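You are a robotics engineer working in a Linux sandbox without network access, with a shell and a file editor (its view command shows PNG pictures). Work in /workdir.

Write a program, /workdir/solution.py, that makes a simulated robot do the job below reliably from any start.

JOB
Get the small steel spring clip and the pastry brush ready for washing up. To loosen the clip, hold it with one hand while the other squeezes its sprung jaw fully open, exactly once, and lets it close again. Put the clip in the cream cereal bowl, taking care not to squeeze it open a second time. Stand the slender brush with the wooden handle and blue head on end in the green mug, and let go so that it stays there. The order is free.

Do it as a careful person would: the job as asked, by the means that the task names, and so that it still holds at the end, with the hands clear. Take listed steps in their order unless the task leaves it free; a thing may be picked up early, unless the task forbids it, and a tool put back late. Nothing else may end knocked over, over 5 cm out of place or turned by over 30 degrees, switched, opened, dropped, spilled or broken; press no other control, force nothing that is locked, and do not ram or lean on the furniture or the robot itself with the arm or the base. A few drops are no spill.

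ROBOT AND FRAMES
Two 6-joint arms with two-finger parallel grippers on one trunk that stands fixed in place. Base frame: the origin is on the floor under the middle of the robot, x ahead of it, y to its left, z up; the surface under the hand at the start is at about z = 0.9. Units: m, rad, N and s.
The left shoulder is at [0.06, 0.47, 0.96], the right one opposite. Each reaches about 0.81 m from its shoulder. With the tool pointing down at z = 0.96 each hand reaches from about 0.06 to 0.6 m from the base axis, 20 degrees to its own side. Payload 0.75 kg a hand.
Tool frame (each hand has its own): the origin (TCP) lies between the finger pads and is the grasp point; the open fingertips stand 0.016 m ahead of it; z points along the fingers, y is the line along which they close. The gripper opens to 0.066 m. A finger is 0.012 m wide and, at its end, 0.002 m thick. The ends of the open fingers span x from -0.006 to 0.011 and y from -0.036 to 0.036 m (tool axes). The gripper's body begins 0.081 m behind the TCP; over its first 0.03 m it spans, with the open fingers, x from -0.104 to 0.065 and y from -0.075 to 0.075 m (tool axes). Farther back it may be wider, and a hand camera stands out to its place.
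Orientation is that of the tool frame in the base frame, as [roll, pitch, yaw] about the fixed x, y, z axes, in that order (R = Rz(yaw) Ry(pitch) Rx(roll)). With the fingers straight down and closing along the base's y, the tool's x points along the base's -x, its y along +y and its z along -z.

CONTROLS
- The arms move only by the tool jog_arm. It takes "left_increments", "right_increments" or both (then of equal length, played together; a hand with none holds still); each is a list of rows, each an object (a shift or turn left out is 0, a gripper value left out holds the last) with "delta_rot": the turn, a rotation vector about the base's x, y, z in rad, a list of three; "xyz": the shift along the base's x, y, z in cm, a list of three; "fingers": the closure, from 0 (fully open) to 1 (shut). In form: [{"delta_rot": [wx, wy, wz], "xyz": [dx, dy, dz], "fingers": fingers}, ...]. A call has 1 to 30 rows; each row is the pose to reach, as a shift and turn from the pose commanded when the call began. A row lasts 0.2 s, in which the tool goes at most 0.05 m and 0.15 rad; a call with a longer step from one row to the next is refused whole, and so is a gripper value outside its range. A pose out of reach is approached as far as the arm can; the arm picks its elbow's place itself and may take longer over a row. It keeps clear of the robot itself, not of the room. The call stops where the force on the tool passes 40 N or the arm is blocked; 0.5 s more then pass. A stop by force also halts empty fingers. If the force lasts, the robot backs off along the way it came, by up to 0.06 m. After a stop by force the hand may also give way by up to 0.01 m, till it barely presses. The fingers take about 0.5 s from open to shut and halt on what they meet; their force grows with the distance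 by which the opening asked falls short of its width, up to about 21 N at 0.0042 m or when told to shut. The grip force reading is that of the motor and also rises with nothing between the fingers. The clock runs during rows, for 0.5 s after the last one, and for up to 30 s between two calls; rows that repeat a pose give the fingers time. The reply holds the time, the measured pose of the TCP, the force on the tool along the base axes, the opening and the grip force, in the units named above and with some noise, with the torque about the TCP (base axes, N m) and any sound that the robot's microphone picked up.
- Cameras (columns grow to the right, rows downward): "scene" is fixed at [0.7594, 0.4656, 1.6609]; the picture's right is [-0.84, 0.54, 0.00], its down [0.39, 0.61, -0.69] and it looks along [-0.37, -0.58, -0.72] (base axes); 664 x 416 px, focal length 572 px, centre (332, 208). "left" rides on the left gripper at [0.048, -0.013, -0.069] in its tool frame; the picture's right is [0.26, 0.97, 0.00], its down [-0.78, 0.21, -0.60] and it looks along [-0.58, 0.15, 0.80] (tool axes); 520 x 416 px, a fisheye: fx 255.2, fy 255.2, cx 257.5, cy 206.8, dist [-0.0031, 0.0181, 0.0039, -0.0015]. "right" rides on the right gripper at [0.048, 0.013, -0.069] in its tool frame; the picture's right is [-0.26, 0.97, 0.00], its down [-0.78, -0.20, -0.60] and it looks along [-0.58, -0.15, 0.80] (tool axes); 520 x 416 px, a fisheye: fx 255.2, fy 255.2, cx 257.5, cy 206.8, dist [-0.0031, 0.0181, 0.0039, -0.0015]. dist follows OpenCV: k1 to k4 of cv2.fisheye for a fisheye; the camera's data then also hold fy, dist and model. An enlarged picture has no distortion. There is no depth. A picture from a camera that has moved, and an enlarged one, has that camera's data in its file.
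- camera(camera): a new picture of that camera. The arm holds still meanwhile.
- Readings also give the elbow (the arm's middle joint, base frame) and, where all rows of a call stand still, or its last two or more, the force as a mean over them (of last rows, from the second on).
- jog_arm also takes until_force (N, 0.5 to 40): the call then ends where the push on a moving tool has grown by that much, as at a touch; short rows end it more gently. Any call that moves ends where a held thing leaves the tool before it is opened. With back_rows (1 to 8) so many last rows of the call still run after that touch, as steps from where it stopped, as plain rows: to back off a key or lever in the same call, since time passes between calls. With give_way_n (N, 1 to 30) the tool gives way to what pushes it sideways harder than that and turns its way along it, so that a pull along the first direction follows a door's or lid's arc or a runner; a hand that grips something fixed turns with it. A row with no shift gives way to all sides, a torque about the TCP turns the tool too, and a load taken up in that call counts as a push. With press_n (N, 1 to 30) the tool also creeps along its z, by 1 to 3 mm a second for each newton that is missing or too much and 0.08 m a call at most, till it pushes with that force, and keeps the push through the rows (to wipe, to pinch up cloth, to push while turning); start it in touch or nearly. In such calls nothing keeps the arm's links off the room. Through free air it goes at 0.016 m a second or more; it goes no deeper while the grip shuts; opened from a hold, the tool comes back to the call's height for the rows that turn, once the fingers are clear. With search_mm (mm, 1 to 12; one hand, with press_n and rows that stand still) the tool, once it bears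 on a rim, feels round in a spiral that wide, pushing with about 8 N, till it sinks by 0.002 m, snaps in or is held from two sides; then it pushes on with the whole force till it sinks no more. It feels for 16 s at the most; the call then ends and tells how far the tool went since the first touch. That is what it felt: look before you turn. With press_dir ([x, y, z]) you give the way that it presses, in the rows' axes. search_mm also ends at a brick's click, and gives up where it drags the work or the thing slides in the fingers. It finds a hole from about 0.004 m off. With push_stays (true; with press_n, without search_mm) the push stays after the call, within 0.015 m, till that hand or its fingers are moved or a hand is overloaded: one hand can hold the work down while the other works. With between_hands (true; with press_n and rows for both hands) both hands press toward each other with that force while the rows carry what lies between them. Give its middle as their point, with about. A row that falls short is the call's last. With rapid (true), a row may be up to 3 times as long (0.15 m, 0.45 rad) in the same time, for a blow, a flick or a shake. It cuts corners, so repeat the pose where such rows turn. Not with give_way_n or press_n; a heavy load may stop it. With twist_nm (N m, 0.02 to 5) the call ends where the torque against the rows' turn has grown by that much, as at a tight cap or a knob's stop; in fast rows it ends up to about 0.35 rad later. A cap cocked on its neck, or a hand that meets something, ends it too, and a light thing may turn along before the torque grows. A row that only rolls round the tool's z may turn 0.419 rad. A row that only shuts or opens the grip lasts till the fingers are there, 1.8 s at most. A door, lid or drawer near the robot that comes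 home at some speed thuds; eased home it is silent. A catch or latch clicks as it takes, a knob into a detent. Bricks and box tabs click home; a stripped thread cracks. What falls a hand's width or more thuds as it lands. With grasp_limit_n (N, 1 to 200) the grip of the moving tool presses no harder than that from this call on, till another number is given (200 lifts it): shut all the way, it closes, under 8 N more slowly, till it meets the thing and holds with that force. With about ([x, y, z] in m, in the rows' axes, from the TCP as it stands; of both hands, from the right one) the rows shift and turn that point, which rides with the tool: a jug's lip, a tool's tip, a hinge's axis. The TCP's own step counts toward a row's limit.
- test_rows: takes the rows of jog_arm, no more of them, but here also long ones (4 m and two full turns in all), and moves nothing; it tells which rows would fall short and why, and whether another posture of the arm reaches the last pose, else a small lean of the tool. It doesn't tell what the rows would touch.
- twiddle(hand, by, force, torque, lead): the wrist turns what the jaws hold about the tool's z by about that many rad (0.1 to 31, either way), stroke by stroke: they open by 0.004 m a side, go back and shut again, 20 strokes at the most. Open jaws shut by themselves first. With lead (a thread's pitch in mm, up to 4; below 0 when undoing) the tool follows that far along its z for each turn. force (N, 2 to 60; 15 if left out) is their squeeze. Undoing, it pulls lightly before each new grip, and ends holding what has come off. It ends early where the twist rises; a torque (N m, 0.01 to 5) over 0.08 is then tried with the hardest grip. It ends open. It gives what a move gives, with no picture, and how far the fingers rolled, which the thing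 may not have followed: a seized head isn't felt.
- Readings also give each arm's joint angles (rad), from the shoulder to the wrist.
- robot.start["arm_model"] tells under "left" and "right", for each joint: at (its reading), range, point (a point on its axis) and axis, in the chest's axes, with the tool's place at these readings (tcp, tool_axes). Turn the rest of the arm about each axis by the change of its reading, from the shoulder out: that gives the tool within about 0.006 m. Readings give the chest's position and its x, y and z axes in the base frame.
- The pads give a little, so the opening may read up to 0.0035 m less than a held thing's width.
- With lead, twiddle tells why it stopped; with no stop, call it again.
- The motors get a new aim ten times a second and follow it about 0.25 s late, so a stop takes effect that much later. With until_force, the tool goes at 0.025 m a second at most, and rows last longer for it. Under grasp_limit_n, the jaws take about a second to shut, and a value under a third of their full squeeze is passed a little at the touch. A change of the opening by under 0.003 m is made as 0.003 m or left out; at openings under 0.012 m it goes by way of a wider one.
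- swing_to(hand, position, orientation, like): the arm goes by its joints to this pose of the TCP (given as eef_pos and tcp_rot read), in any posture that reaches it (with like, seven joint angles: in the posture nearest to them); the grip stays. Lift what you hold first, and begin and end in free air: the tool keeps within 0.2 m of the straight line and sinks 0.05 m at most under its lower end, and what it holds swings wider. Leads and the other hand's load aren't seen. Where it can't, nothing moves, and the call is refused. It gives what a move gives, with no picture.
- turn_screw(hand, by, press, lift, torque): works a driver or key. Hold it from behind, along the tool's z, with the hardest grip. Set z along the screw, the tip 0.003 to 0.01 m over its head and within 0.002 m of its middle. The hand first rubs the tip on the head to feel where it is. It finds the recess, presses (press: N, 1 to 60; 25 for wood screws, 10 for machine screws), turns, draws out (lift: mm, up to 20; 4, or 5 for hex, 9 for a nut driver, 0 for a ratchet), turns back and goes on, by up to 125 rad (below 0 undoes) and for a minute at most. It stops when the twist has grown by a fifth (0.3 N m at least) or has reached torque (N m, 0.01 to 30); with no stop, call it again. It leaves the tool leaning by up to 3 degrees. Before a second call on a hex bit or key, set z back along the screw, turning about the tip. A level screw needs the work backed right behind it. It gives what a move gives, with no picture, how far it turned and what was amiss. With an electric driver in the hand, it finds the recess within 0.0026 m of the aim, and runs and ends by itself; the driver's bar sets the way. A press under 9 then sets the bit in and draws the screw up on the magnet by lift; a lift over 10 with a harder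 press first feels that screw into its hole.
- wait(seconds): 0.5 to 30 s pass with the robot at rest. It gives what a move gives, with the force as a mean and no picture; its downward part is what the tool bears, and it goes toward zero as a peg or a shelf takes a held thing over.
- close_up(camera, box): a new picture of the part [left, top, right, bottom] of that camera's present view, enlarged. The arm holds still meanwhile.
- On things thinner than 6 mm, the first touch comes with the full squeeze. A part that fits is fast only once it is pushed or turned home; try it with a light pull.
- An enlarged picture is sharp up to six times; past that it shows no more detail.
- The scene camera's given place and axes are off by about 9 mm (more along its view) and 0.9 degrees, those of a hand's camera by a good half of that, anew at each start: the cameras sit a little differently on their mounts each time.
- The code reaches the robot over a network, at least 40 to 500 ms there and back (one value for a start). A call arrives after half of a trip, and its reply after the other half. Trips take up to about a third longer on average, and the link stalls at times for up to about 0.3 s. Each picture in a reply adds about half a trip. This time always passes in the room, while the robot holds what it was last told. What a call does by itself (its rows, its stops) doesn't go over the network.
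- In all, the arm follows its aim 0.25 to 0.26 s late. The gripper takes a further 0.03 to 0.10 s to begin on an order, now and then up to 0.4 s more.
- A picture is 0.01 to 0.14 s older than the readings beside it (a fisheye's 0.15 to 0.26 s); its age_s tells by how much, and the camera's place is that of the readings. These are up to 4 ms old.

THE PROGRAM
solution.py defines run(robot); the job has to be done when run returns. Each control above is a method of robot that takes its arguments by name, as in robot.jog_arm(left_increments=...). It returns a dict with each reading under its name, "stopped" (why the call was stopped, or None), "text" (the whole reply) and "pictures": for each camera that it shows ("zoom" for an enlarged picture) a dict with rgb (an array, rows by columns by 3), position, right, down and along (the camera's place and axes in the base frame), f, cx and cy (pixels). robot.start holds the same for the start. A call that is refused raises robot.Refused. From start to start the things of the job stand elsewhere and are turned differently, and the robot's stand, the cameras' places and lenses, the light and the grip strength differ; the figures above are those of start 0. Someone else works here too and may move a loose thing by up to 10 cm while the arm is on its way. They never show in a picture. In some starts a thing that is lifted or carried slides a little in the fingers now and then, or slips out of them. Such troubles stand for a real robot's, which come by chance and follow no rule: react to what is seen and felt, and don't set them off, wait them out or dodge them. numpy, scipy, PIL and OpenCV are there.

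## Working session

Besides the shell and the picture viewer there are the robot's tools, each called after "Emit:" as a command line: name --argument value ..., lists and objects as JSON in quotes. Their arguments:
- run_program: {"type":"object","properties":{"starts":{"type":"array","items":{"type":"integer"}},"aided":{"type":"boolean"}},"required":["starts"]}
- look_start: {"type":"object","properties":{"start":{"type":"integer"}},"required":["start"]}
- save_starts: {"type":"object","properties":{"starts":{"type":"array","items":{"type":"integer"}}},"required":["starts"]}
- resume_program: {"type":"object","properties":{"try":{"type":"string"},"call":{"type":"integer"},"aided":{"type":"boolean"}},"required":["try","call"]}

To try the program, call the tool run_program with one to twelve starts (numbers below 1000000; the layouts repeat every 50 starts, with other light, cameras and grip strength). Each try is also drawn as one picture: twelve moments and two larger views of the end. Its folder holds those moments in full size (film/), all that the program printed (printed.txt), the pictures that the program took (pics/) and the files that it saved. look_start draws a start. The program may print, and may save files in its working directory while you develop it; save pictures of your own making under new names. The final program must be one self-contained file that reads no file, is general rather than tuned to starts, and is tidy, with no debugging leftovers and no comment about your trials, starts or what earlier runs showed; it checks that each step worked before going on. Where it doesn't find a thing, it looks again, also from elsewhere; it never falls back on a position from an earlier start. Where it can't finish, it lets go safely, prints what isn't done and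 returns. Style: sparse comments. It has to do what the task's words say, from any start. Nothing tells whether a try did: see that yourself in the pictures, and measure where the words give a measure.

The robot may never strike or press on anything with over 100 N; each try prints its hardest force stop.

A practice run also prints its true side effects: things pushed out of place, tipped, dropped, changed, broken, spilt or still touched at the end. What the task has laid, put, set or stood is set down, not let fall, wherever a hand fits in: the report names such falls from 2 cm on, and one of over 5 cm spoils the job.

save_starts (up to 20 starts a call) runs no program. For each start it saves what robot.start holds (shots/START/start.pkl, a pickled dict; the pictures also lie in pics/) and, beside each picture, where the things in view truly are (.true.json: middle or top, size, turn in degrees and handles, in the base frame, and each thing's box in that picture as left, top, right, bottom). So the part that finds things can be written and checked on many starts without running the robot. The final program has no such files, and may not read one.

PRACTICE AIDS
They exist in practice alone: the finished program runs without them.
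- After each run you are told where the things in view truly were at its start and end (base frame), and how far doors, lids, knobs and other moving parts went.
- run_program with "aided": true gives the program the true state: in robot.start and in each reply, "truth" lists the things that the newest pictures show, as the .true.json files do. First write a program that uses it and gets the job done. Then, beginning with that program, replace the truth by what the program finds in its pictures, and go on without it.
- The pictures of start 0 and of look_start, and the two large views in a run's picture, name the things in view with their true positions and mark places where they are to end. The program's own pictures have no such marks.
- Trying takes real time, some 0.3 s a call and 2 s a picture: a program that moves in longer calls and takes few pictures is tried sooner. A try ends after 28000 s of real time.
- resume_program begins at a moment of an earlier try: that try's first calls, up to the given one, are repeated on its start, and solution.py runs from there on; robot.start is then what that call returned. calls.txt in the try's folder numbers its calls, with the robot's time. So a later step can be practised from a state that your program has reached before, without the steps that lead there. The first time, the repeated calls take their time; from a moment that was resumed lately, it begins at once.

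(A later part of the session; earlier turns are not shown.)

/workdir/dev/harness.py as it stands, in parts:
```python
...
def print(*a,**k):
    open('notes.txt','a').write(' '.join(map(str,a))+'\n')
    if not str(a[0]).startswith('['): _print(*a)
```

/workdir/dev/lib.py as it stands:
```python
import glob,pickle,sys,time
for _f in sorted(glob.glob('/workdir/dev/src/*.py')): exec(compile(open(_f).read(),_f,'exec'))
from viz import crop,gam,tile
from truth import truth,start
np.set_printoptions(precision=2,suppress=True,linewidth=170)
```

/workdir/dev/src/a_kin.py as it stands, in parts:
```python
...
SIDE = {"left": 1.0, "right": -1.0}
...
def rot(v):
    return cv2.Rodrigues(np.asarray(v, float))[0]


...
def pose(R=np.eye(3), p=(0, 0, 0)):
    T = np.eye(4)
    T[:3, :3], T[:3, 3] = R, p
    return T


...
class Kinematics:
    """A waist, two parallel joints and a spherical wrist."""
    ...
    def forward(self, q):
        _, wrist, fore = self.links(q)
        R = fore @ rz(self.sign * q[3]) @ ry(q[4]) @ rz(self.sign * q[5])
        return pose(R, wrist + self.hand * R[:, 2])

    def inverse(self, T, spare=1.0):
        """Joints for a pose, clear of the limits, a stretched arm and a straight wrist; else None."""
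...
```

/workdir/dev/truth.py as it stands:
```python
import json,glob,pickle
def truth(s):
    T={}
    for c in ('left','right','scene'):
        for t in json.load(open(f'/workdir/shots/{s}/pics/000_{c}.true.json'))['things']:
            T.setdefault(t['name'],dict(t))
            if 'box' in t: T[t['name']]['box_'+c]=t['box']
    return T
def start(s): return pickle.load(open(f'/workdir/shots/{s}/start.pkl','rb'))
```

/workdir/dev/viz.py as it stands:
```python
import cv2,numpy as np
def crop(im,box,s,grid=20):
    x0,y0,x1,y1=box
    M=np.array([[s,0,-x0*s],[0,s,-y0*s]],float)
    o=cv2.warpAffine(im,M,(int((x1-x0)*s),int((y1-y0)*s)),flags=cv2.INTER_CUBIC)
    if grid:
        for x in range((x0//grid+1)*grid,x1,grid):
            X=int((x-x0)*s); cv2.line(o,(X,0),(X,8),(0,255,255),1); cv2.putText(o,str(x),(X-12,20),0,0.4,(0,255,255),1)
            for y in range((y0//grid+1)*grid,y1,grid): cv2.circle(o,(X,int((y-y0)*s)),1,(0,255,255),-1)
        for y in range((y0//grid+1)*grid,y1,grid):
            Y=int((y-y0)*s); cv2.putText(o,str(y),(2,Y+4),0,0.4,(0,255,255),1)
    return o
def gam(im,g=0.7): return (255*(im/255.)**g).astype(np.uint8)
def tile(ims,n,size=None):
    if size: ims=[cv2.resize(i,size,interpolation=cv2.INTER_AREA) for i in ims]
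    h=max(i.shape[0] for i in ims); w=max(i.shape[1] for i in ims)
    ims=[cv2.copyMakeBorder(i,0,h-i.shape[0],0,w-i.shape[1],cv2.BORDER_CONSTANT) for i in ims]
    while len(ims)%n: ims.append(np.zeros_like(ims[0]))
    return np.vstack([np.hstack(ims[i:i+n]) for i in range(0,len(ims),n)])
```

View /workdir/dev/v.png

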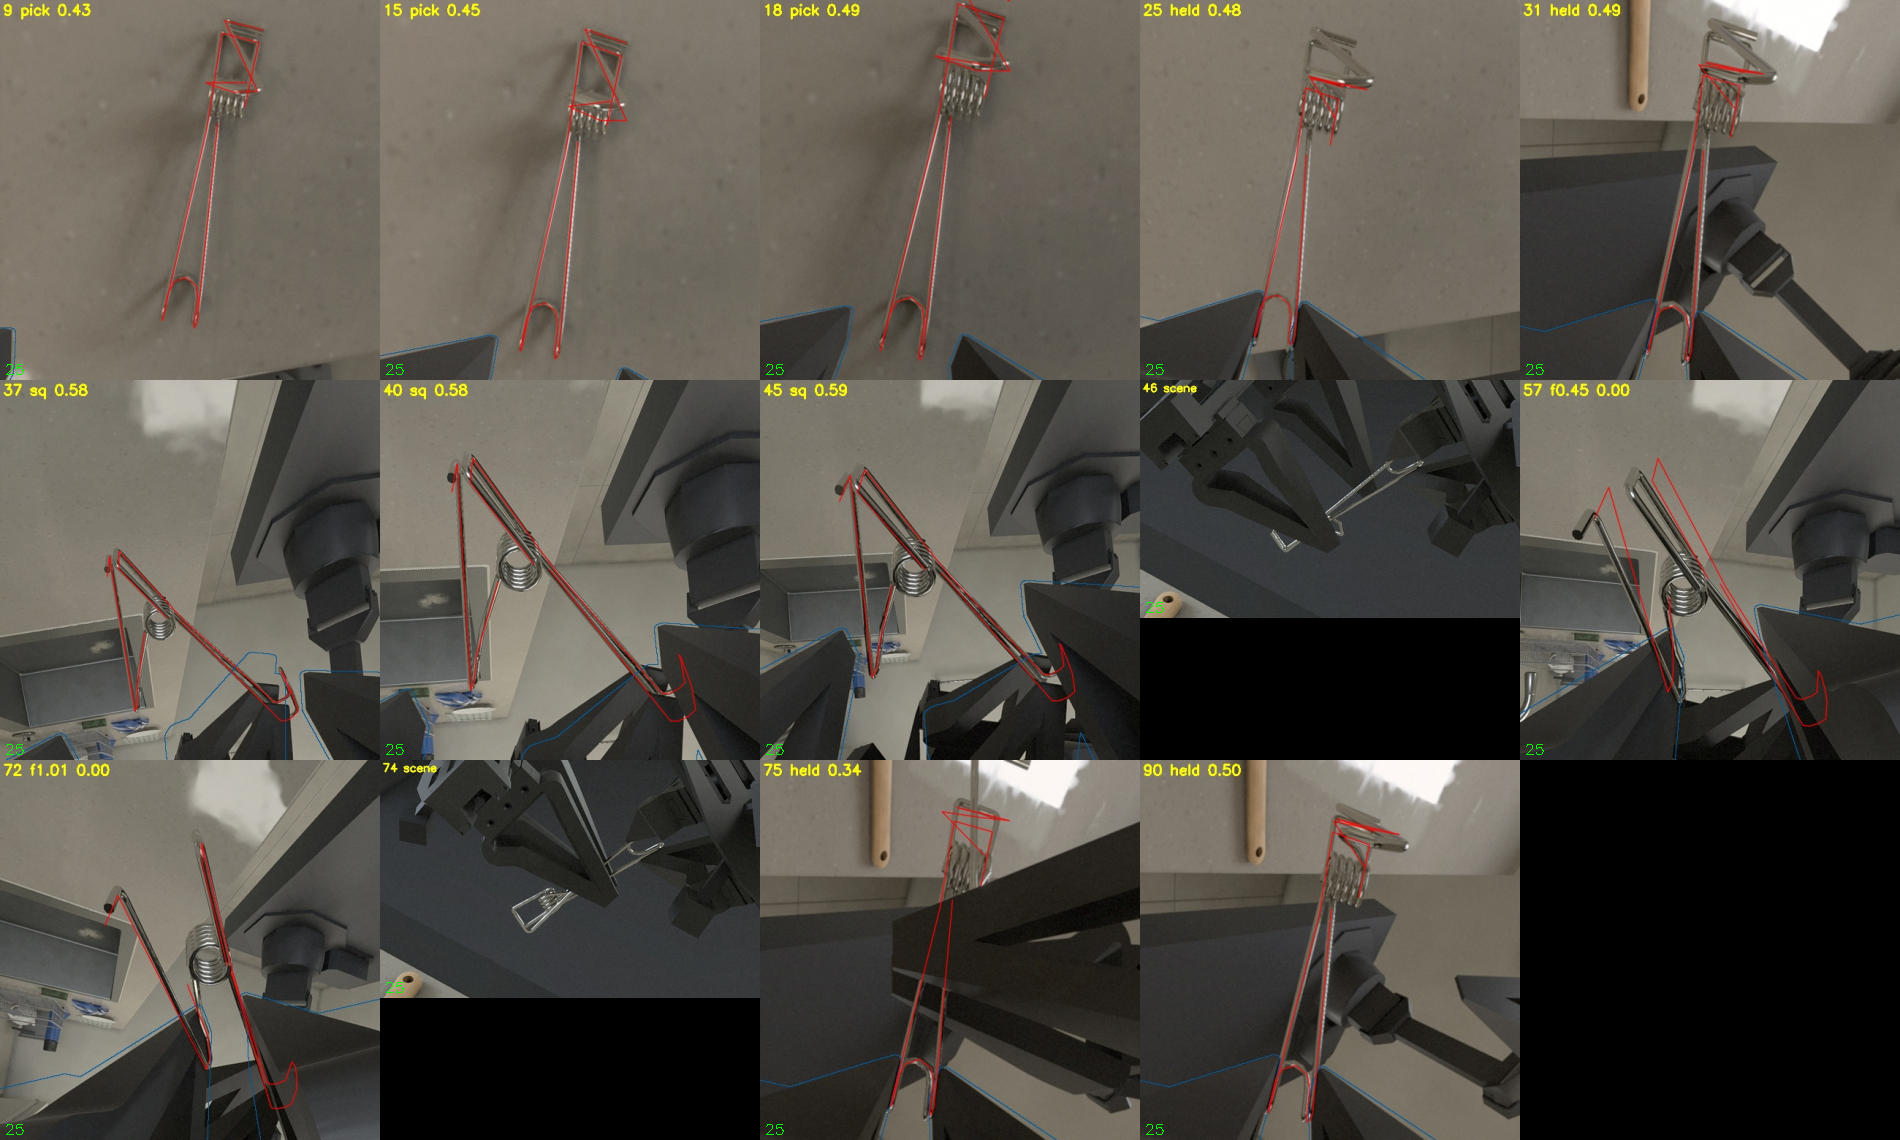

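```bash
cd /workdir/dev; cat >> lib.py <<'E'
def load(run):
    st,log=pickle.load(open(glob.glob(f'/workdir/runs/{run}/log.pkl')[-1],'rb')); return st,log
def pic(r):
    p=dict(list(r['pictures'].values())[0]); p['rgb']=cv2.imdecode(p['rgb'],-1); return p
def joints(run,h):
    st,log=load(run); K=Kinematics(st['arm_model'][h],np.array(st['chest position'])); Q=lambda r:np.array(r[h+'_joint angles'])[[0,1,3,4,5,6]]
    cmd=K.forward(Q(st)); out=[]
    for i,(n,k,r) in enumerate(log):
        if h+'_increments' in k:
            x=k[h+'_increments'][-1]; cmd=pose(rot(x['delta_rot'])@cmd[:3,:3],cmd[:3,3]+np.array(x['xyz'])/100)
            if r['stopped']: cmd=K.forward(Q(r))
            out.append((i+1,r['time'],len(k[h+'_increments']),K.inverse(cmd,-0.3),Q(r),r))
    return out
E
python3 - <<'E'
from lib import *
for h in SIDE:
    p=None
    for i,t,n,qc,q,r in joints('007_start25',h)[:22]:
        I=lambda x:' '.join(f'{v:5d}' for v in np.round(1e3*x).astype(int))
        if p is not None: print(h[0],i,f'{t-p[2]:.1f}',n,'dcmd',I(qc-p[0]),'| dq',I(q-p[1]),'| lag',I(qc-q))
        p=(qc,q,t)
E
```

```text
l 5 1.9 6 dcmd    -2    54   149   -12  -211    51 | dq    -3    17   159   -11  -211    40 | lag    -6     9    17     2   -51     0
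l 6 1.3 3 dcmd     5     9   -29    -1     0     1 | dq     0     9   -19    -2    -2     1 | lag    -1     9     7     3   -49     0
l 7 1.3 3 dcmd     5    -3    29     8    13    -2 | dq     5     2    10     4    14     2 | lag    -1     4    26     7   -50    -4
l 8 1.3 3 dcmd   -13   -21    -6   -10   -23   -10 | dq   -11     0     2     0   -23   -14 | lag    -3   -16    17    -3   -51    -1
l 10 4.8 5 dcmd   -22    68    63    15  -160    52 | dq   -21    38    60    12  -155    49 | lag    -5    13    21     0   -56     3
l 11 1.4 3 dcmd    -1     9   -22   -24    -5   -17 | dq    -1    11   -11   -19    -3   -17 | lag    -5    11    10    -4   -58     3
l 12 1.2 3 dcmd     0   -19    28    22    -2    20 | dq    -4     0    18    19    -7    15 | lag    -2    -8    20    -1   -53     8
l 13 1.6 3 dcmd    12   -13   -29   -24    16   -15 | dq    16    -5   -16   -31    12    -1 | lag    -6   -16     7     6   -49    -6
l 14 1.9 5 dcmd     0     0     0     0     0     0 | dq     0    -2    -5    10     3    -6 | lag    -6   -14    12    -4   -52     0
l 16 3.3 5 dcmd    25    87    52  -103   -74   120 | dq    16    61    38   -89   -66    98 | lag     3    12    25   -17   -60    22
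l 17 1.3 3 dcmd     9    -1    -8   -24     4    18 | dq    10     2     0   -26     0    19 | lag     2     9    18   -15   -56    21
l 19 2.9 4 dcmd   -27     4    40    17   -84     5 | dq   -17     0    37    10   -77    16 | lag    -8    13    21    -8   -63    10
l 20 1.5 4 dcmd    -2     4   -23   -20    -4   -21 | dq    -2     5    -7   -15   -12   -16 | lag    -8    12     5   -13   -55     5
l 21 1.5 4 dcmd     4   -10    23    22    19    15 | dq     0     0    10    22    12     7 | lag    -3     2    18   -13   -48    13
l 22 1.7 5 dcmd     4   -10   -26   -27   -15   -12 | dq     5    -2   -14   -26    -7   -10 | lag    -4    -6     6   -14   -56    10
l 23 1.9 5 dcmd     0     0     0     0     0     0 | dq     2     0    -3    -3     0     0 | lag    -6    -6     9   -11   -56    10
l 24 2.3 8 dcmd   -12  -136  -217   125   348  -138 | dq   -14  -117  -224   108   344  -128 | lag    -4   -25    17     6   -52     0
l 26 5.1 11 dcmd  -339   359  -612  1119   339  -149 | dq  -339   341  -619  1101   321  -122 | lag    -4    -7    24    23   -34   -27
l 27 1.3 3 dcmd     0   -39    27    18    18   -27 | dq    -2    -6    12    16    21   -17 | lag    -3   -40    39    25   -37   -37
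l 28 1.3 3 dcmd    10    -4   -24     2   -14   -10 | dq     6    -1   -12     7    -5   -18 | lag     2   -43    26    20   -45   -29
l 29 1.3 3 dcmd   -13    -3    27   -19    13    18 | dq    -7    -6    17   -14     3    14 | lag    -4   -40    36    16   -35   -25
r 32 60.5 19 dcmd   103   627  -552   875  -554 -1713 | dq    94   634  -562   873  -529 -1691 | lag    12   -17    29    -8   -42   -21
r 33 1.5 4 dcmd    16   -50    47   -29   -43   -21 | dq    16   -11    35   -23   -38   -32 | lag    12   -56    40   -15   -47   -10
r 34 1.5 4 dcmd     0   -11   -27    21    -5    22 | dq     0    -8   -19    13    -6    21 | lag    12   -58    32    -7   -47    -9
r 35 1.5 4 dcmd     0    -3    31   -19     5   -20 | dq     0   -13    36    -9    -5   -24 | lag    13   -48    27   -17   -37    -5
r 36 1.3 3 dcmd     0    38   -44    17    12    25 | dq     2     0   -35     5     5    24 | lag    11   -10    18    -5   -30    -4
r 38 3.1 5 dcmd     0     0     0     0     0     0 | dq     0     6    -5     9     7     2 | lag    11   -16    23   -14   -37    -6
r 39 2.0 6 dcmd    47    61   -98   -94     7   -29 | dq    47    61  -105   -91    11   -23 | lag    12   -16    30   -17   -40   -12
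r 41 3.3 6 dcmd    46    56   -45   -45   -42    52 | dq    42    54   -38   -40   -39    37 | lag    16   -14    23   -22   -43     3
r 42 1.3 3 dcmd     4     2    -7    -5    19     5 | dq     7     3   -12    -9    11    14 | lag    13   -16    27   -17   -35    -5
r 43 1.3 3 dcmd   -11   -13    24    18   -14   -19 | dq    -6     2    10    14    -4   -16 | lag     8   -31    41   -13   -46    -8
r 44 1.5 4 dcmd    12   -20   -25   -23     9    17 | dq     4    -2    -9   -15     6    14 | lag    16   -49    25   -22   -43    -5
r 47 3.4 4 dcmd   -11   -18    73    49   -47   -47 | dq    -4   -19    67    38   -48   -45 | lag     9   -47    32   -11   -42    -7
r 50 3.8 5 dcmd    10    42   -59     2    44   -46 | dq     4     7   -47     0    39   -40 | lag    15   -12    20    -9   -37   -13
r 53 3.3 5 dcmd   -11    20   -18     5    18   -59 | dq    -4    28   -37     9    24   -55 | lag     8   -20    39   -13   -43   -17
r 56 3.1 5 dcmd    10     5    -7    -4    18   -57 | dq     4     7   -12    -9    23   -52 | lag    14   -21    44    -8   -48   -22
r 59 3.3 5 dcmd   -19    35   -67    24    69   -39 | dq    -5    14   -23    16    21   -61 | lag     0     0     0     0     0     0
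r 62 3.2 5 dcmd     7    24   -33   -10    29   -54 | dq     1    16   -35   -11    31   -47 | lag     6     8     2     1    -2    -7
r 65 3.2 5 dcmd    -4    -1    -9    15    16   -56 | dq     2     7    -7    16    14   -63 | lag     0     0     0     0     0     0
r 68 3.3 5 dcmd     4    23   -35   -14    26   -30 | dq     2    15   -38   -11    28   -23 | lag     2     8     3    -3    -2    -7
r 71 3.1 5 dcmd   -10   -34    32    18   -19    -2 | dq    -2    -3    16     9   -12    -3 | lag    -5   -23    19     6    -9    -5
r 76 5.0 6 dcmd     1   -25    41   -20   -38    98 | dq    -2   -26    54   -10   -40    92 | lag    -2   -21     6    -4    -6     0
```

```bash
cd /workdir; ls; ls dev dev/src runs; wc -l dev/src/*.py dev/*.py; cat dev/src/a_kin.py dev/src/b_view.py
```

```text
dev
pics
runs
shots
solution.py
start0
dev:
V.pkl
ba0.py
ba1.py
err1.pkl
err1.py
err2.py
err3.py
exp1.py
exp2.py
exp3.py
fing.py
harness.py
lib.py
m0.png
m1.png
show.py
src
truth.py
v.png
viz.py
wirefit.py

dev/src:
a_kin.py
b_view.py
c_hand.py
d_arm.py
e_clip.py

runs:
004_start0
005_start8
006_start13
006_start19
006_start32
007_start25
  115 dev/src/a_kin.py
   69 dev/src/b_view.py
  100 dev/src/c_hand.py
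  128 dev/src/d_arm.py
  169 dev/src/e_clip.py
   41 dev/ba0.py
    9 dev/ba1.py
    8 dev/err1.py
   23 dev/err2.py
   24 dev/err3.py
   61 dev/exp1.py
   53 dev/exp2.py
   66 dev/exp3.py
   30 dev/fing.py
   40 dev/harness.py
   18 dev/lib.py
   10 dev/show.py
    9 dev/truth.py
   19 dev/viz.py
   94 dev/wirefit.py
 1086 total
import cv2
import numpy as np
from scipy import ndimage
from scipy.optimize import least_squares, minimize
from scipy.spatial.transform import Rotation

UP = np.array([0.0, 0.0, 1.0])
SIDE = {"left": 1.0, "right": -1.0}


# ---------------------------------------------------------------- geometry

def unit(v):
    return np.asarray(v, float) / (np.linalg.norm(v, axis=-1, keepdims=True) + 1e-12)


def rot(v):
    return cv2.Rodrigues(np.asarray(v, float))[0]


def rotvec(R):
    return Rotation.from_matrix(R).as_rotvec()


def rx(a):
    return rot([a, 0, 0])


def ry(a):
    return rot([0, a, 0])


def rz(a):
    return rot([0, 0, a])


def pose(R=np.eye(3), p=(0, 0, 0)):
    T = np.eye(4)
    T[:3, :3], T[:3, 3] = R, p
    return T


def inv(T):
    return pose(T[:3, :3].T, -T[:3, :3].T @ T[:3, 3])


def apply(T, points):
    return np.asarray(points, float) @ T[:3, :3].T + T[:3, 3]


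def shifted(T, by):
    return pose(T[:3, :3], T[:3, 3] + by)


def gap(A, B):
    """Distance and angle between two poses."""
    cos = (np.sum(A[:3, :3] * B[:3, :3]) - 1) / 2
    return np.linalg.norm(A[:3, 3] - B[:3, 3]), np.arccos(np.clip(cos, -1, 1))


def between(A, B, s):
    turn = rot(s * rotvec(B[:3, :3] @ A[:3, :3].T))
    return pose(turn @ A[:3, :3], A[:3, 3] + s * (B[:3, 3] - A[:3, 3]))


def wrap(a):
    return (a + np.pi) % (2 * np.pi) - np.pi


# -------------------------------------------------------------- kinematics

class Kinematics:
    """A waist, two parallel joints and a spherical wrist."""

    def __init__(self, model, chest):
        used = [0, 1, 3, 4, 5, 6]
        points = np.array(model["point"]) + chest
        self.limits = np.array(model["range"])[used]
        self.sign = np.sign(model["axis"][0][2])
        self.shoulder = points[1]
        upper = points[3] - points[1]
        self.upper = np.linalg.norm(upper)
        self.fore = np.linalg.norm(points[5] - points[3])
        self.hand = np.linalg.norm(np.array(model["tcp"]) + chest - points[5])
        ahead = rz(self.sign * model["at"][0])[:, 0]
        self.bend = np.arctan2(upper @ ahead, upper[2]) - model["at"][1]

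    def links(self, q):
        waist = rz(self.sign * q[0])
        elbow = self.shoulder + self.upper * (waist @ ry(q[1] + self.bend))[:, 2]
        fore = waist @ ry(q[1] + q[2])
        return elbow, elbow + self.fore * fore[:, 2], fore

    def forward(self, q):
        _, wrist, fore = self.links(q)
        R = fore @ rz(self.sign * q[3]) @ ry(q[4]) @ rz(self.sign * q[5])
        return pose(R, wrist + self.hand * R[:, 2])

    def inverse(self, T, spare=1.0):
        """Joints for a pose, clear of the limits, a stretched arm and a straight wrist; else None."""
        d = T[:3, 3] - self.hand * T[:3, 2] - self.shoulder
        span = np.linalg.norm(d)
        if not 0.14 < span < self.upper + self.fore - 0.004 - 0.010 * spare or np.hypot(d[0], d[1]) < 0.08:
            return None
        heading, slope = np.arctan2(d[1], d[0]), np.arctan2(np.hypot(d[0], d[1]), d[2])
        a = np.arccos((self.upper ** 2 + span ** 2 - self.fore ** 2) / (2 * self.upper * span))
        b = np.arccos((self.fore ** 2 + span ** 2 - self.upper ** 2) / (2 * self.fore * span))
        lift = slope - a - self.bend
        W = (rz(heading) @ ry(slope + b)).T @ T[:3, :3]
        q = np.array([self.sign * heading, lift, slope + b - lift, self.sign * np.arctan2(W[1, 2], W[0, 2]),
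                      np.arccos(np.clip(W[2, 2], -1, 1)), self.sign * np.arctan2(W[2, 1], -W[2, 0])])
        margin = 0.02 + 0.05 * spare
        inside = np.all(q > self.limits[:, 0] + margin) and np.all(q < self.limits[:, 1] - margin)
        return q if inside and q[4] > 0.1 + 0.15 * spare else None


# ---------------------------------------------------------------- pictures

def sample(image, uv, border=cv2.BORDER_CONSTANT):
    """Bilinear values of an image at an array of pixel positions."""
    flat = np.asarray(uv, np.float32).reshape(-1, 2)
    count = len(flat)
    flat = np.pad(flat, ((0, -count % 512), (0, 0))).reshape(-1, 512, 2)
    values = cv2.remap(image, flat, None, cv2.INTER_LINEAR, borderMode=border)
    return values.reshape((-1,) + image.shape[2:])[:count].reshape(uv.shape[:-1] + image.shape[2:])


class View:
    """A picture and its camera; a hand's view also knows the tool's pose."""

    def __init__(self, picture):
        self.rgb = np.ascontiguousarray(picture["rgb"], np.uint8)
        self.height, self.width = self.rgb.shape[:2]
        axes = np.c_[picture["right"], picture["down"], picture["along"]]
        self.camera = pose(Rotation.from_matrix(axes).as_matrix(), picture["position"])
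        self.f = float(picture["f"])
        self.centre = np.array([picture["cx"], picture["cy"]], float) - 0.5
        self.dist = picture["dist"] if picture.get("model") == "fisheye" else None
        self.tool = self.read = None
        self.free = np.ones(self.rgb.shape[:2], np.float32)
        self._slopes = None

    def _bent(self, angle):
        return angle * (1 + np.polyval(np.r_[self.dist[::-1], 0], angle ** 2))

    def project(self, points, camera=None):
        camera = self.camera if camera is None else camera
        d = (np.asarray(points) - camera[:3, 3]) @ camera[:3, :3]
        if self.dist is None:
            return self.centre + self.f * d[..., :2] / np.maximum(d[..., 2:], 1e-3)
        r = np.linalg.norm(d[..., :2], axis=-1, keepdims=True) + 1e-12
        return self.centre + self.f * d[..., :2] / r * self._bent(np.minimum(np.arctan2(r, d[..., 2:]), 1.6))

    def rays(self, uv):
        d = (np.asarray(uv, float) - self.centre) / self.f
        if self.dist is None:
            return unit(np.concatenate([d, np.ones_like(d[..., :1])], -1)) @ self.camera[:3, :3].T
        r = np.linalg.norm(d, axis=-1, keepdims=True) + 1e-12
        angles = np.linspace(0, 1.5, 300)
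        angle = np.interp(r, self._bent(angles), angles)
        return np.concatenate([d / r * np.sin(angle), np.cos(angle)], -1) @ self.camera[:3, :3].T

    def on_plane(self, uv, z):
        rays = self.rays(uv)
        return self.camera[:3, 3] + rays * (z - self.camera[2, 3]) / np.minimum(rays[..., 2:], -0.05)

    def scale(self, point):
        """Pixels per metre at a point."""
        d = np.asarray(point) - self.camera[:3, 3]
        depth = np.linalg.norm(d, axis=-1) if self.dist is not None else d @ self.camera[:3, 2]
        return self.f / np.maximum(depth, 0.01)

    def sees(self, points):
        return sample(self.free, self.project(points)) > 0.99

    def slopes(self):
        """The brightness gradient, in units of what stands out from the grain."""
        if self._slopes is None:
            grey = np.sqrt(cv2.cvtColor(self.rgb.astype(np.float32), cv2.COLOR_RGB2GRAY) + 12)
            grey = cv2.GaussianBlur(grey, (0, 0), 0.6)
            g = np.dstack([cv2.Scharr(grey, cv2.CV_32F, 1, 0), cv2.Scharr(grey, cv2.CV_32F, 0, 1)]) / 32
            self._slopes = g / np.float32(0.09 + 2.0 * np.median(np.abs(g)))
        return self._slopes
```

```bash
cd /workdir; cat dev/src/c_hand.py dev/src/d_arm.py
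```

```text
# ------------------------------------------------------ the hand and its camera

OPENING = 0.066
TIP = np.array([0.0025, 0.0, 0.016])  # the middle of the fingertips in the tool frame
MOUNT = {hand: pose(Rotation.from_matrix(np.array([[0.256 * s, 0.9667, 0.0], [-0.7757, 0.2054 * s, -0.5967],
                                                   [-0.5768, 0.1528 * s, 0.8024]]).T).as_matrix(),
                    [0.0478, -0.0127 * s, -0.0704]) for hand, s in SIDE.items()}
# Cross sections of a finger: z, half width, inner and outer face.
FINGER = np.array([[16, 5.0, 0.5, 1.6], [-24, 15.5, 3.2, 15.0], [-38, 19.5, 4.0, 20.0]]) / 1000
KNUCKLE = np.array([[-38, 19.5, 4.0, 20.0], [-46, 29.0, 4.0, 22.0], [-54, 31.0, 4.0, 24.0],
                    [-62, 25.0, 4.0, 26.0], [-78, 25.0, 4.0, 36.0]]) / 1000


def finger_corners(sections, width, side):
    return np.array([[TIP[0] + e * half, side * (width / 2 + y), z]
                     for z, half, inner, outer in sections for e in (1, -1) for y in (inner, outer)])


def hide(view, corners, margin=3):
    """Marks what lies behind a convex part as not in view."""
    mix = np.linspace(0, 1, 5)[:, None, None, None]
    points = (mix * corners[None, :, None] + (1 - mix) * corners[None, None]).reshape(-1, 3)
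    points = points[(points - view.camera[:3, 3]) @ view.camera[:3, 2] > 0.003]
    if len(points) > 3:
        hull = cv2.convexHull(view.project(points).astype(np.int32))
        cv2.fillConvexPoly(view.free, hull, 0)
        cv2.polylines(view.free, [hull], True, 0, 2 * margin + 1)


def hide_fingers(view, tool, width, sides=(1, -1)):
    for side in sides:
        for sections in (FINGER, KNUCKLE):
            hide(view, apply(tool, finger_corners(sections, width, side)))


def hand_spheres(width):
    """The hand as spheres in the tool frame: x, y, z, radius."""
    balls = []
    for side in (1, -1):
        for z, half, y, r in ((15, 4, 1, 1), (9, 5, 2, 2), (2, 5.5, 4, 3), (-7, 7, 5.5, 4.5), (-18, 8.5, 8, 6),
                              (-32, 11, 11, 8), (-48, 18, 13, 11), (-66, 15, 20, 14)):
            balls += [[2.5 + e * half, side * (500 * width + y), z, r] for e in (-1, 0, 1)]
    balls += [[x, y, z, 15] for x in (-14, 12) for y in (-54, -36, -18, 0, 18, 36, 54) for z in (-93, -112)]
    balls += [[52, y, -76, 17] for y in (-12, 12)] + [[36, 0, -105, 18], [-45, 0, -122, 20]]
    balls += [[x, y, z, 17] for x, z in ((-72, -119), (-93, -109)) for y in (-10, 10)]
    balls += [[0, 0, z, 36] for z in (-135, -165, -200)]
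    return np.array(balls) / 1000


def finger_outline(width):
    points, tangents = [], []
    for side in (1, -1):
        c = finger_corners(FINGER, width, side)
        for a, b, count in ((c[1], c[5], 14), (c[0], c[2], 10), (c[2], c[6], 14)):
            points += [a + t * (b - a) for t in np.linspace(0.08, 0.85, count)]
            tangents += [unit(b - a)] * count
    return np.array(points), np.array(tangents)


def normals(view, points, tangents, camera=None):
    t = unit(view.project(points + 0.001 * tangents, camera) - view.project(points, camera))
    return np.stack([-t[..., 1], t[..., 0]], -1)


def nearest_edges(view, uv, n, reach):
    """Offset and strength of the clearest edge along each normal."""
    s = np.arange(-reach, reach + 0.1, 0.25)
    t = np.c_[n[:, 1], -n[:, 0]]
    at = uv[:, None] + n[:, None] * s[None, :, None]
    g = np.mean([sample(view.slopes(), at + k * t[:, None]) for k in (-2, -1, 0, 1, 2)], 0)
    g = ndimage.gaussian_filter1d(np.abs((g * n[:, None]).sum(-1)), 2, axis=1)
    best = np.argmax(g * (1 - 0.5 * (s / reach) ** 2), 1)
    return s[best], np.tanh(g[np.arange(len(uv)), best])


def fit_mount(view, hand, width):
    """Where the camera sits on the hand, from the outline of the open fingers."""
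    points, tangents = finger_outline(width)
    n = normals(view, points, tangents, MOUNT[hand])
    blur = view.f / 200
    soft = cv2.GaussianBlur(view.slopes(), (0, 0), blur) * blur
    steps = np.arange(-0.018, 0.0181, 0.0012)
    shifts = np.stack(np.meshgrid(steps, steps, steps), -1).reshape(-1, 3)
    g = sample(soft, view.project(points[None] - shifts[:, None], MOUNT[hand]))
    x = np.r_[shifts[np.argmax(np.tanh(np.abs((g * n).sum(-1))).mean(1))], 0, 0, 0]

    def mount(x):
        return pose(rot(x[3:]) @ MOUNT[hand][:3, :3], MOUNT[hand][:3, 3] + x[:3])

    for reach in (6, 4, 2.5):
        uv = view.project(points, mount(x))
        offset, weight = nearest_edges(view, uv, n, reach)
        x = least_squares(lambda x: np.r_[weight * (((view.project(points, mount(x)) - uv) * n).sum(1) - offset),
                                          x[3:] / [0.006, 0.001, 0.006]],
                          x, loss="soft_l1", f_scale=0.7, x_scale=0.001).x
    offset, weight = nearest_edges(view, view.project(points, mount(x)), n, 3)
    agree = ((np.abs(offset) < 1.3) & (weight > 0.35)).reshape(2, -1).mean(1)
    return mount(x), agree.min()


# -------------------------------------------------------------------- arms

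PLAY = 0.85 * np.array([0.005, 0.0165, 0.0115, 0.008, 0.0065, 0.006])  # the joints' lag from friction, rad


class Setback(Exception):
    """A step did not work out."""


class Arm:
    def __init__(self, robot, hand):
        self.robot, self.hand = robot, hand
        self.kin = Kinematics(robot.start["arm_model"][hand], np.array(robot.start["chest position"]))
        self.mount = MOUNT[hand]
        self.lens = View(robot.start["pictures"][hand])
        self.read(robot.start)
        self.forget_command()

    def read(self, reply):
        self.q = np.array(reply[self.hand + "_joint angles"])[[0, 1, 3, 4, 5, 6]]
        self.tool = self.kin.forward(self.q)
        self.width = reply[self.hand + "_gripper_width"]
        self.force = np.array(reply[self.hand + "_force"])

    def forget_command(self):
        self.command, self.slack, self.sag = self.q.copy(), np.zeros(6), np.zeros(6)

    def follow(self, path, speed=1.0, widths=None, rest=2):
        """Goes through joint waypoints, leading each joint by its friction. False if stopped."""
        rows, last, aim, slack = [], self.q, self.command, self.slack
        for k, q in enumerate(path):
            slack = np.clip(slack + 8 * (q - last), -PLAY, PLAY)
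            goal = q + self.sag + slack
            fine = [self.kin.forward(aim + s * (goal - aim)) for s in np.linspace(0, 1, 7)]
            steps = np.array([gap(a, b) for a, b in zip(fine, fine[1:])]) / [0.04, 0.135]
            count = int(6 * steps.max() / speed) + 1
            rows += [(aim + (goal - aim) * (i + 1) / count, widths and widths[k]) for i in range(count)]
            last, aim = q, goal
        rows += [rows[-1]] * rest
        for k in range(0, len(rows), 30):
            if not self.send(rows[k:k + 30]):
                return False
        self.slack, self.sag = slack, np.clip(self.command - self.q - slack, -0.06, 0.06)
        return True

    def send(self, rows):
        origin, increments = self.kin.forward(self.command), []
        for q, width in rows:
            T = self.kin.forward(q)
            row = {"xyz": (100 * (T[:3, 3] - origin[:3, 3])).tolist(),
                   "delta_rot": rotvec(T[:3, :3] @ origin[:3, :3].T).tolist()}
            if width is not None:
                row["fingers"] = float(np.clip(1 - width / OPENING, 0, 1))
            increments.append(row)
        reply = self.robot.jog_arm(**{self.hand + "_increments": increments})
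        self.read(reply)
        self.command = rows[-1][0]
        if reply["stopped"]:
            self.forget_command()
        return not reply["stopped"]

    def line_to(self, T, start=None, spare=0.0):
        """Joint waypoints along a straight line, or None."""
        last = self.q if start is None else start
        A = self.kin.forward(last)
        count = int(max(np.array(gap(A, T)) / [0.02, 0.08])) + 1
        path = []
        for k in range(count):
            q = self.kin.inverse(between(A, T, (k + 1) / count), spare)
            if q is None or np.abs(q - last).max() > 0.7:
                return None
            path.append(q)
            last = q
        return path

    def go(self, T, speed=0.5, within=None, tries=3):
        """Moves along a straight line and, if asked, trims what is left. True if it got there."""
        for _ in range(1 + (tries if within else 0)):
            path = self.line_to(T)
            if path is None:
                raise Setback("a pose is out of the %s arm's reach" % self.hand)
            if not self.follow(path, speed):
                return False
            if within is None or gap(self.tool, T)[0] < within:
                return True
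        return gap(self.tool, T)[0] < within + 0.002

    def set_width(self, width, rows=5):
        return self.send([(self.command, width)] * rows)

    def pause(self, seconds=0.5):
        self.read(self.robot.wait(seconds=seconds))

    def view_of(self, picture):
        view = View(picture)
        view.tool = view.camera @ inv(MOUNT[self.hand])
        view.camera = view.tool @ self.mount
        hide_fingers(view, view.tool, self.width)
        return view

    def zoom(self, box):
        return self.view_of(self.robot.close_up(camera=self.hand, box=box)["pictures"]["zoom"])

    def look(self, points=None, margin=0.02):
        """The whole picture, or an enlarged one of these points."""
        if points is None:
            return self.view_of(self.robot.camera(camera=self.hand)["pictures"][self.hand])
        return self.zoom(frame(self.lens, points, margin, self.tool @ self.mount))

    def calibrate(self):
        mount, agree = fit_mount(self.zoom([110, 50, 410, 320]), self.hand, self.width)
        if agree > 0.7:
            self.mount = mount
        return agree > 0.7


def frame(view, points, margin, camera=None):
    """A box of a camera's picture around points."""
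    around = np.reshape(points, (-1, 1, 3)) + margin * np.r_[np.eye(3), -np.eye(3)]
    uv = view.project(around.reshape(-1, 3), camera)
    size = np.array([view.width, view.height])
    low, high = np.clip(uv.min(0), 0, size), np.clip(uv.max(0), 0, size)
    half = np.clip((high - low) / 2, 45, 190)
    half = np.maximum(half, 0.6 * half.max())
    middle = np.clip((low + high) / 2, half, size - half)
    return [int(v) for v in np.r_[middle - half, middle + half]]
```

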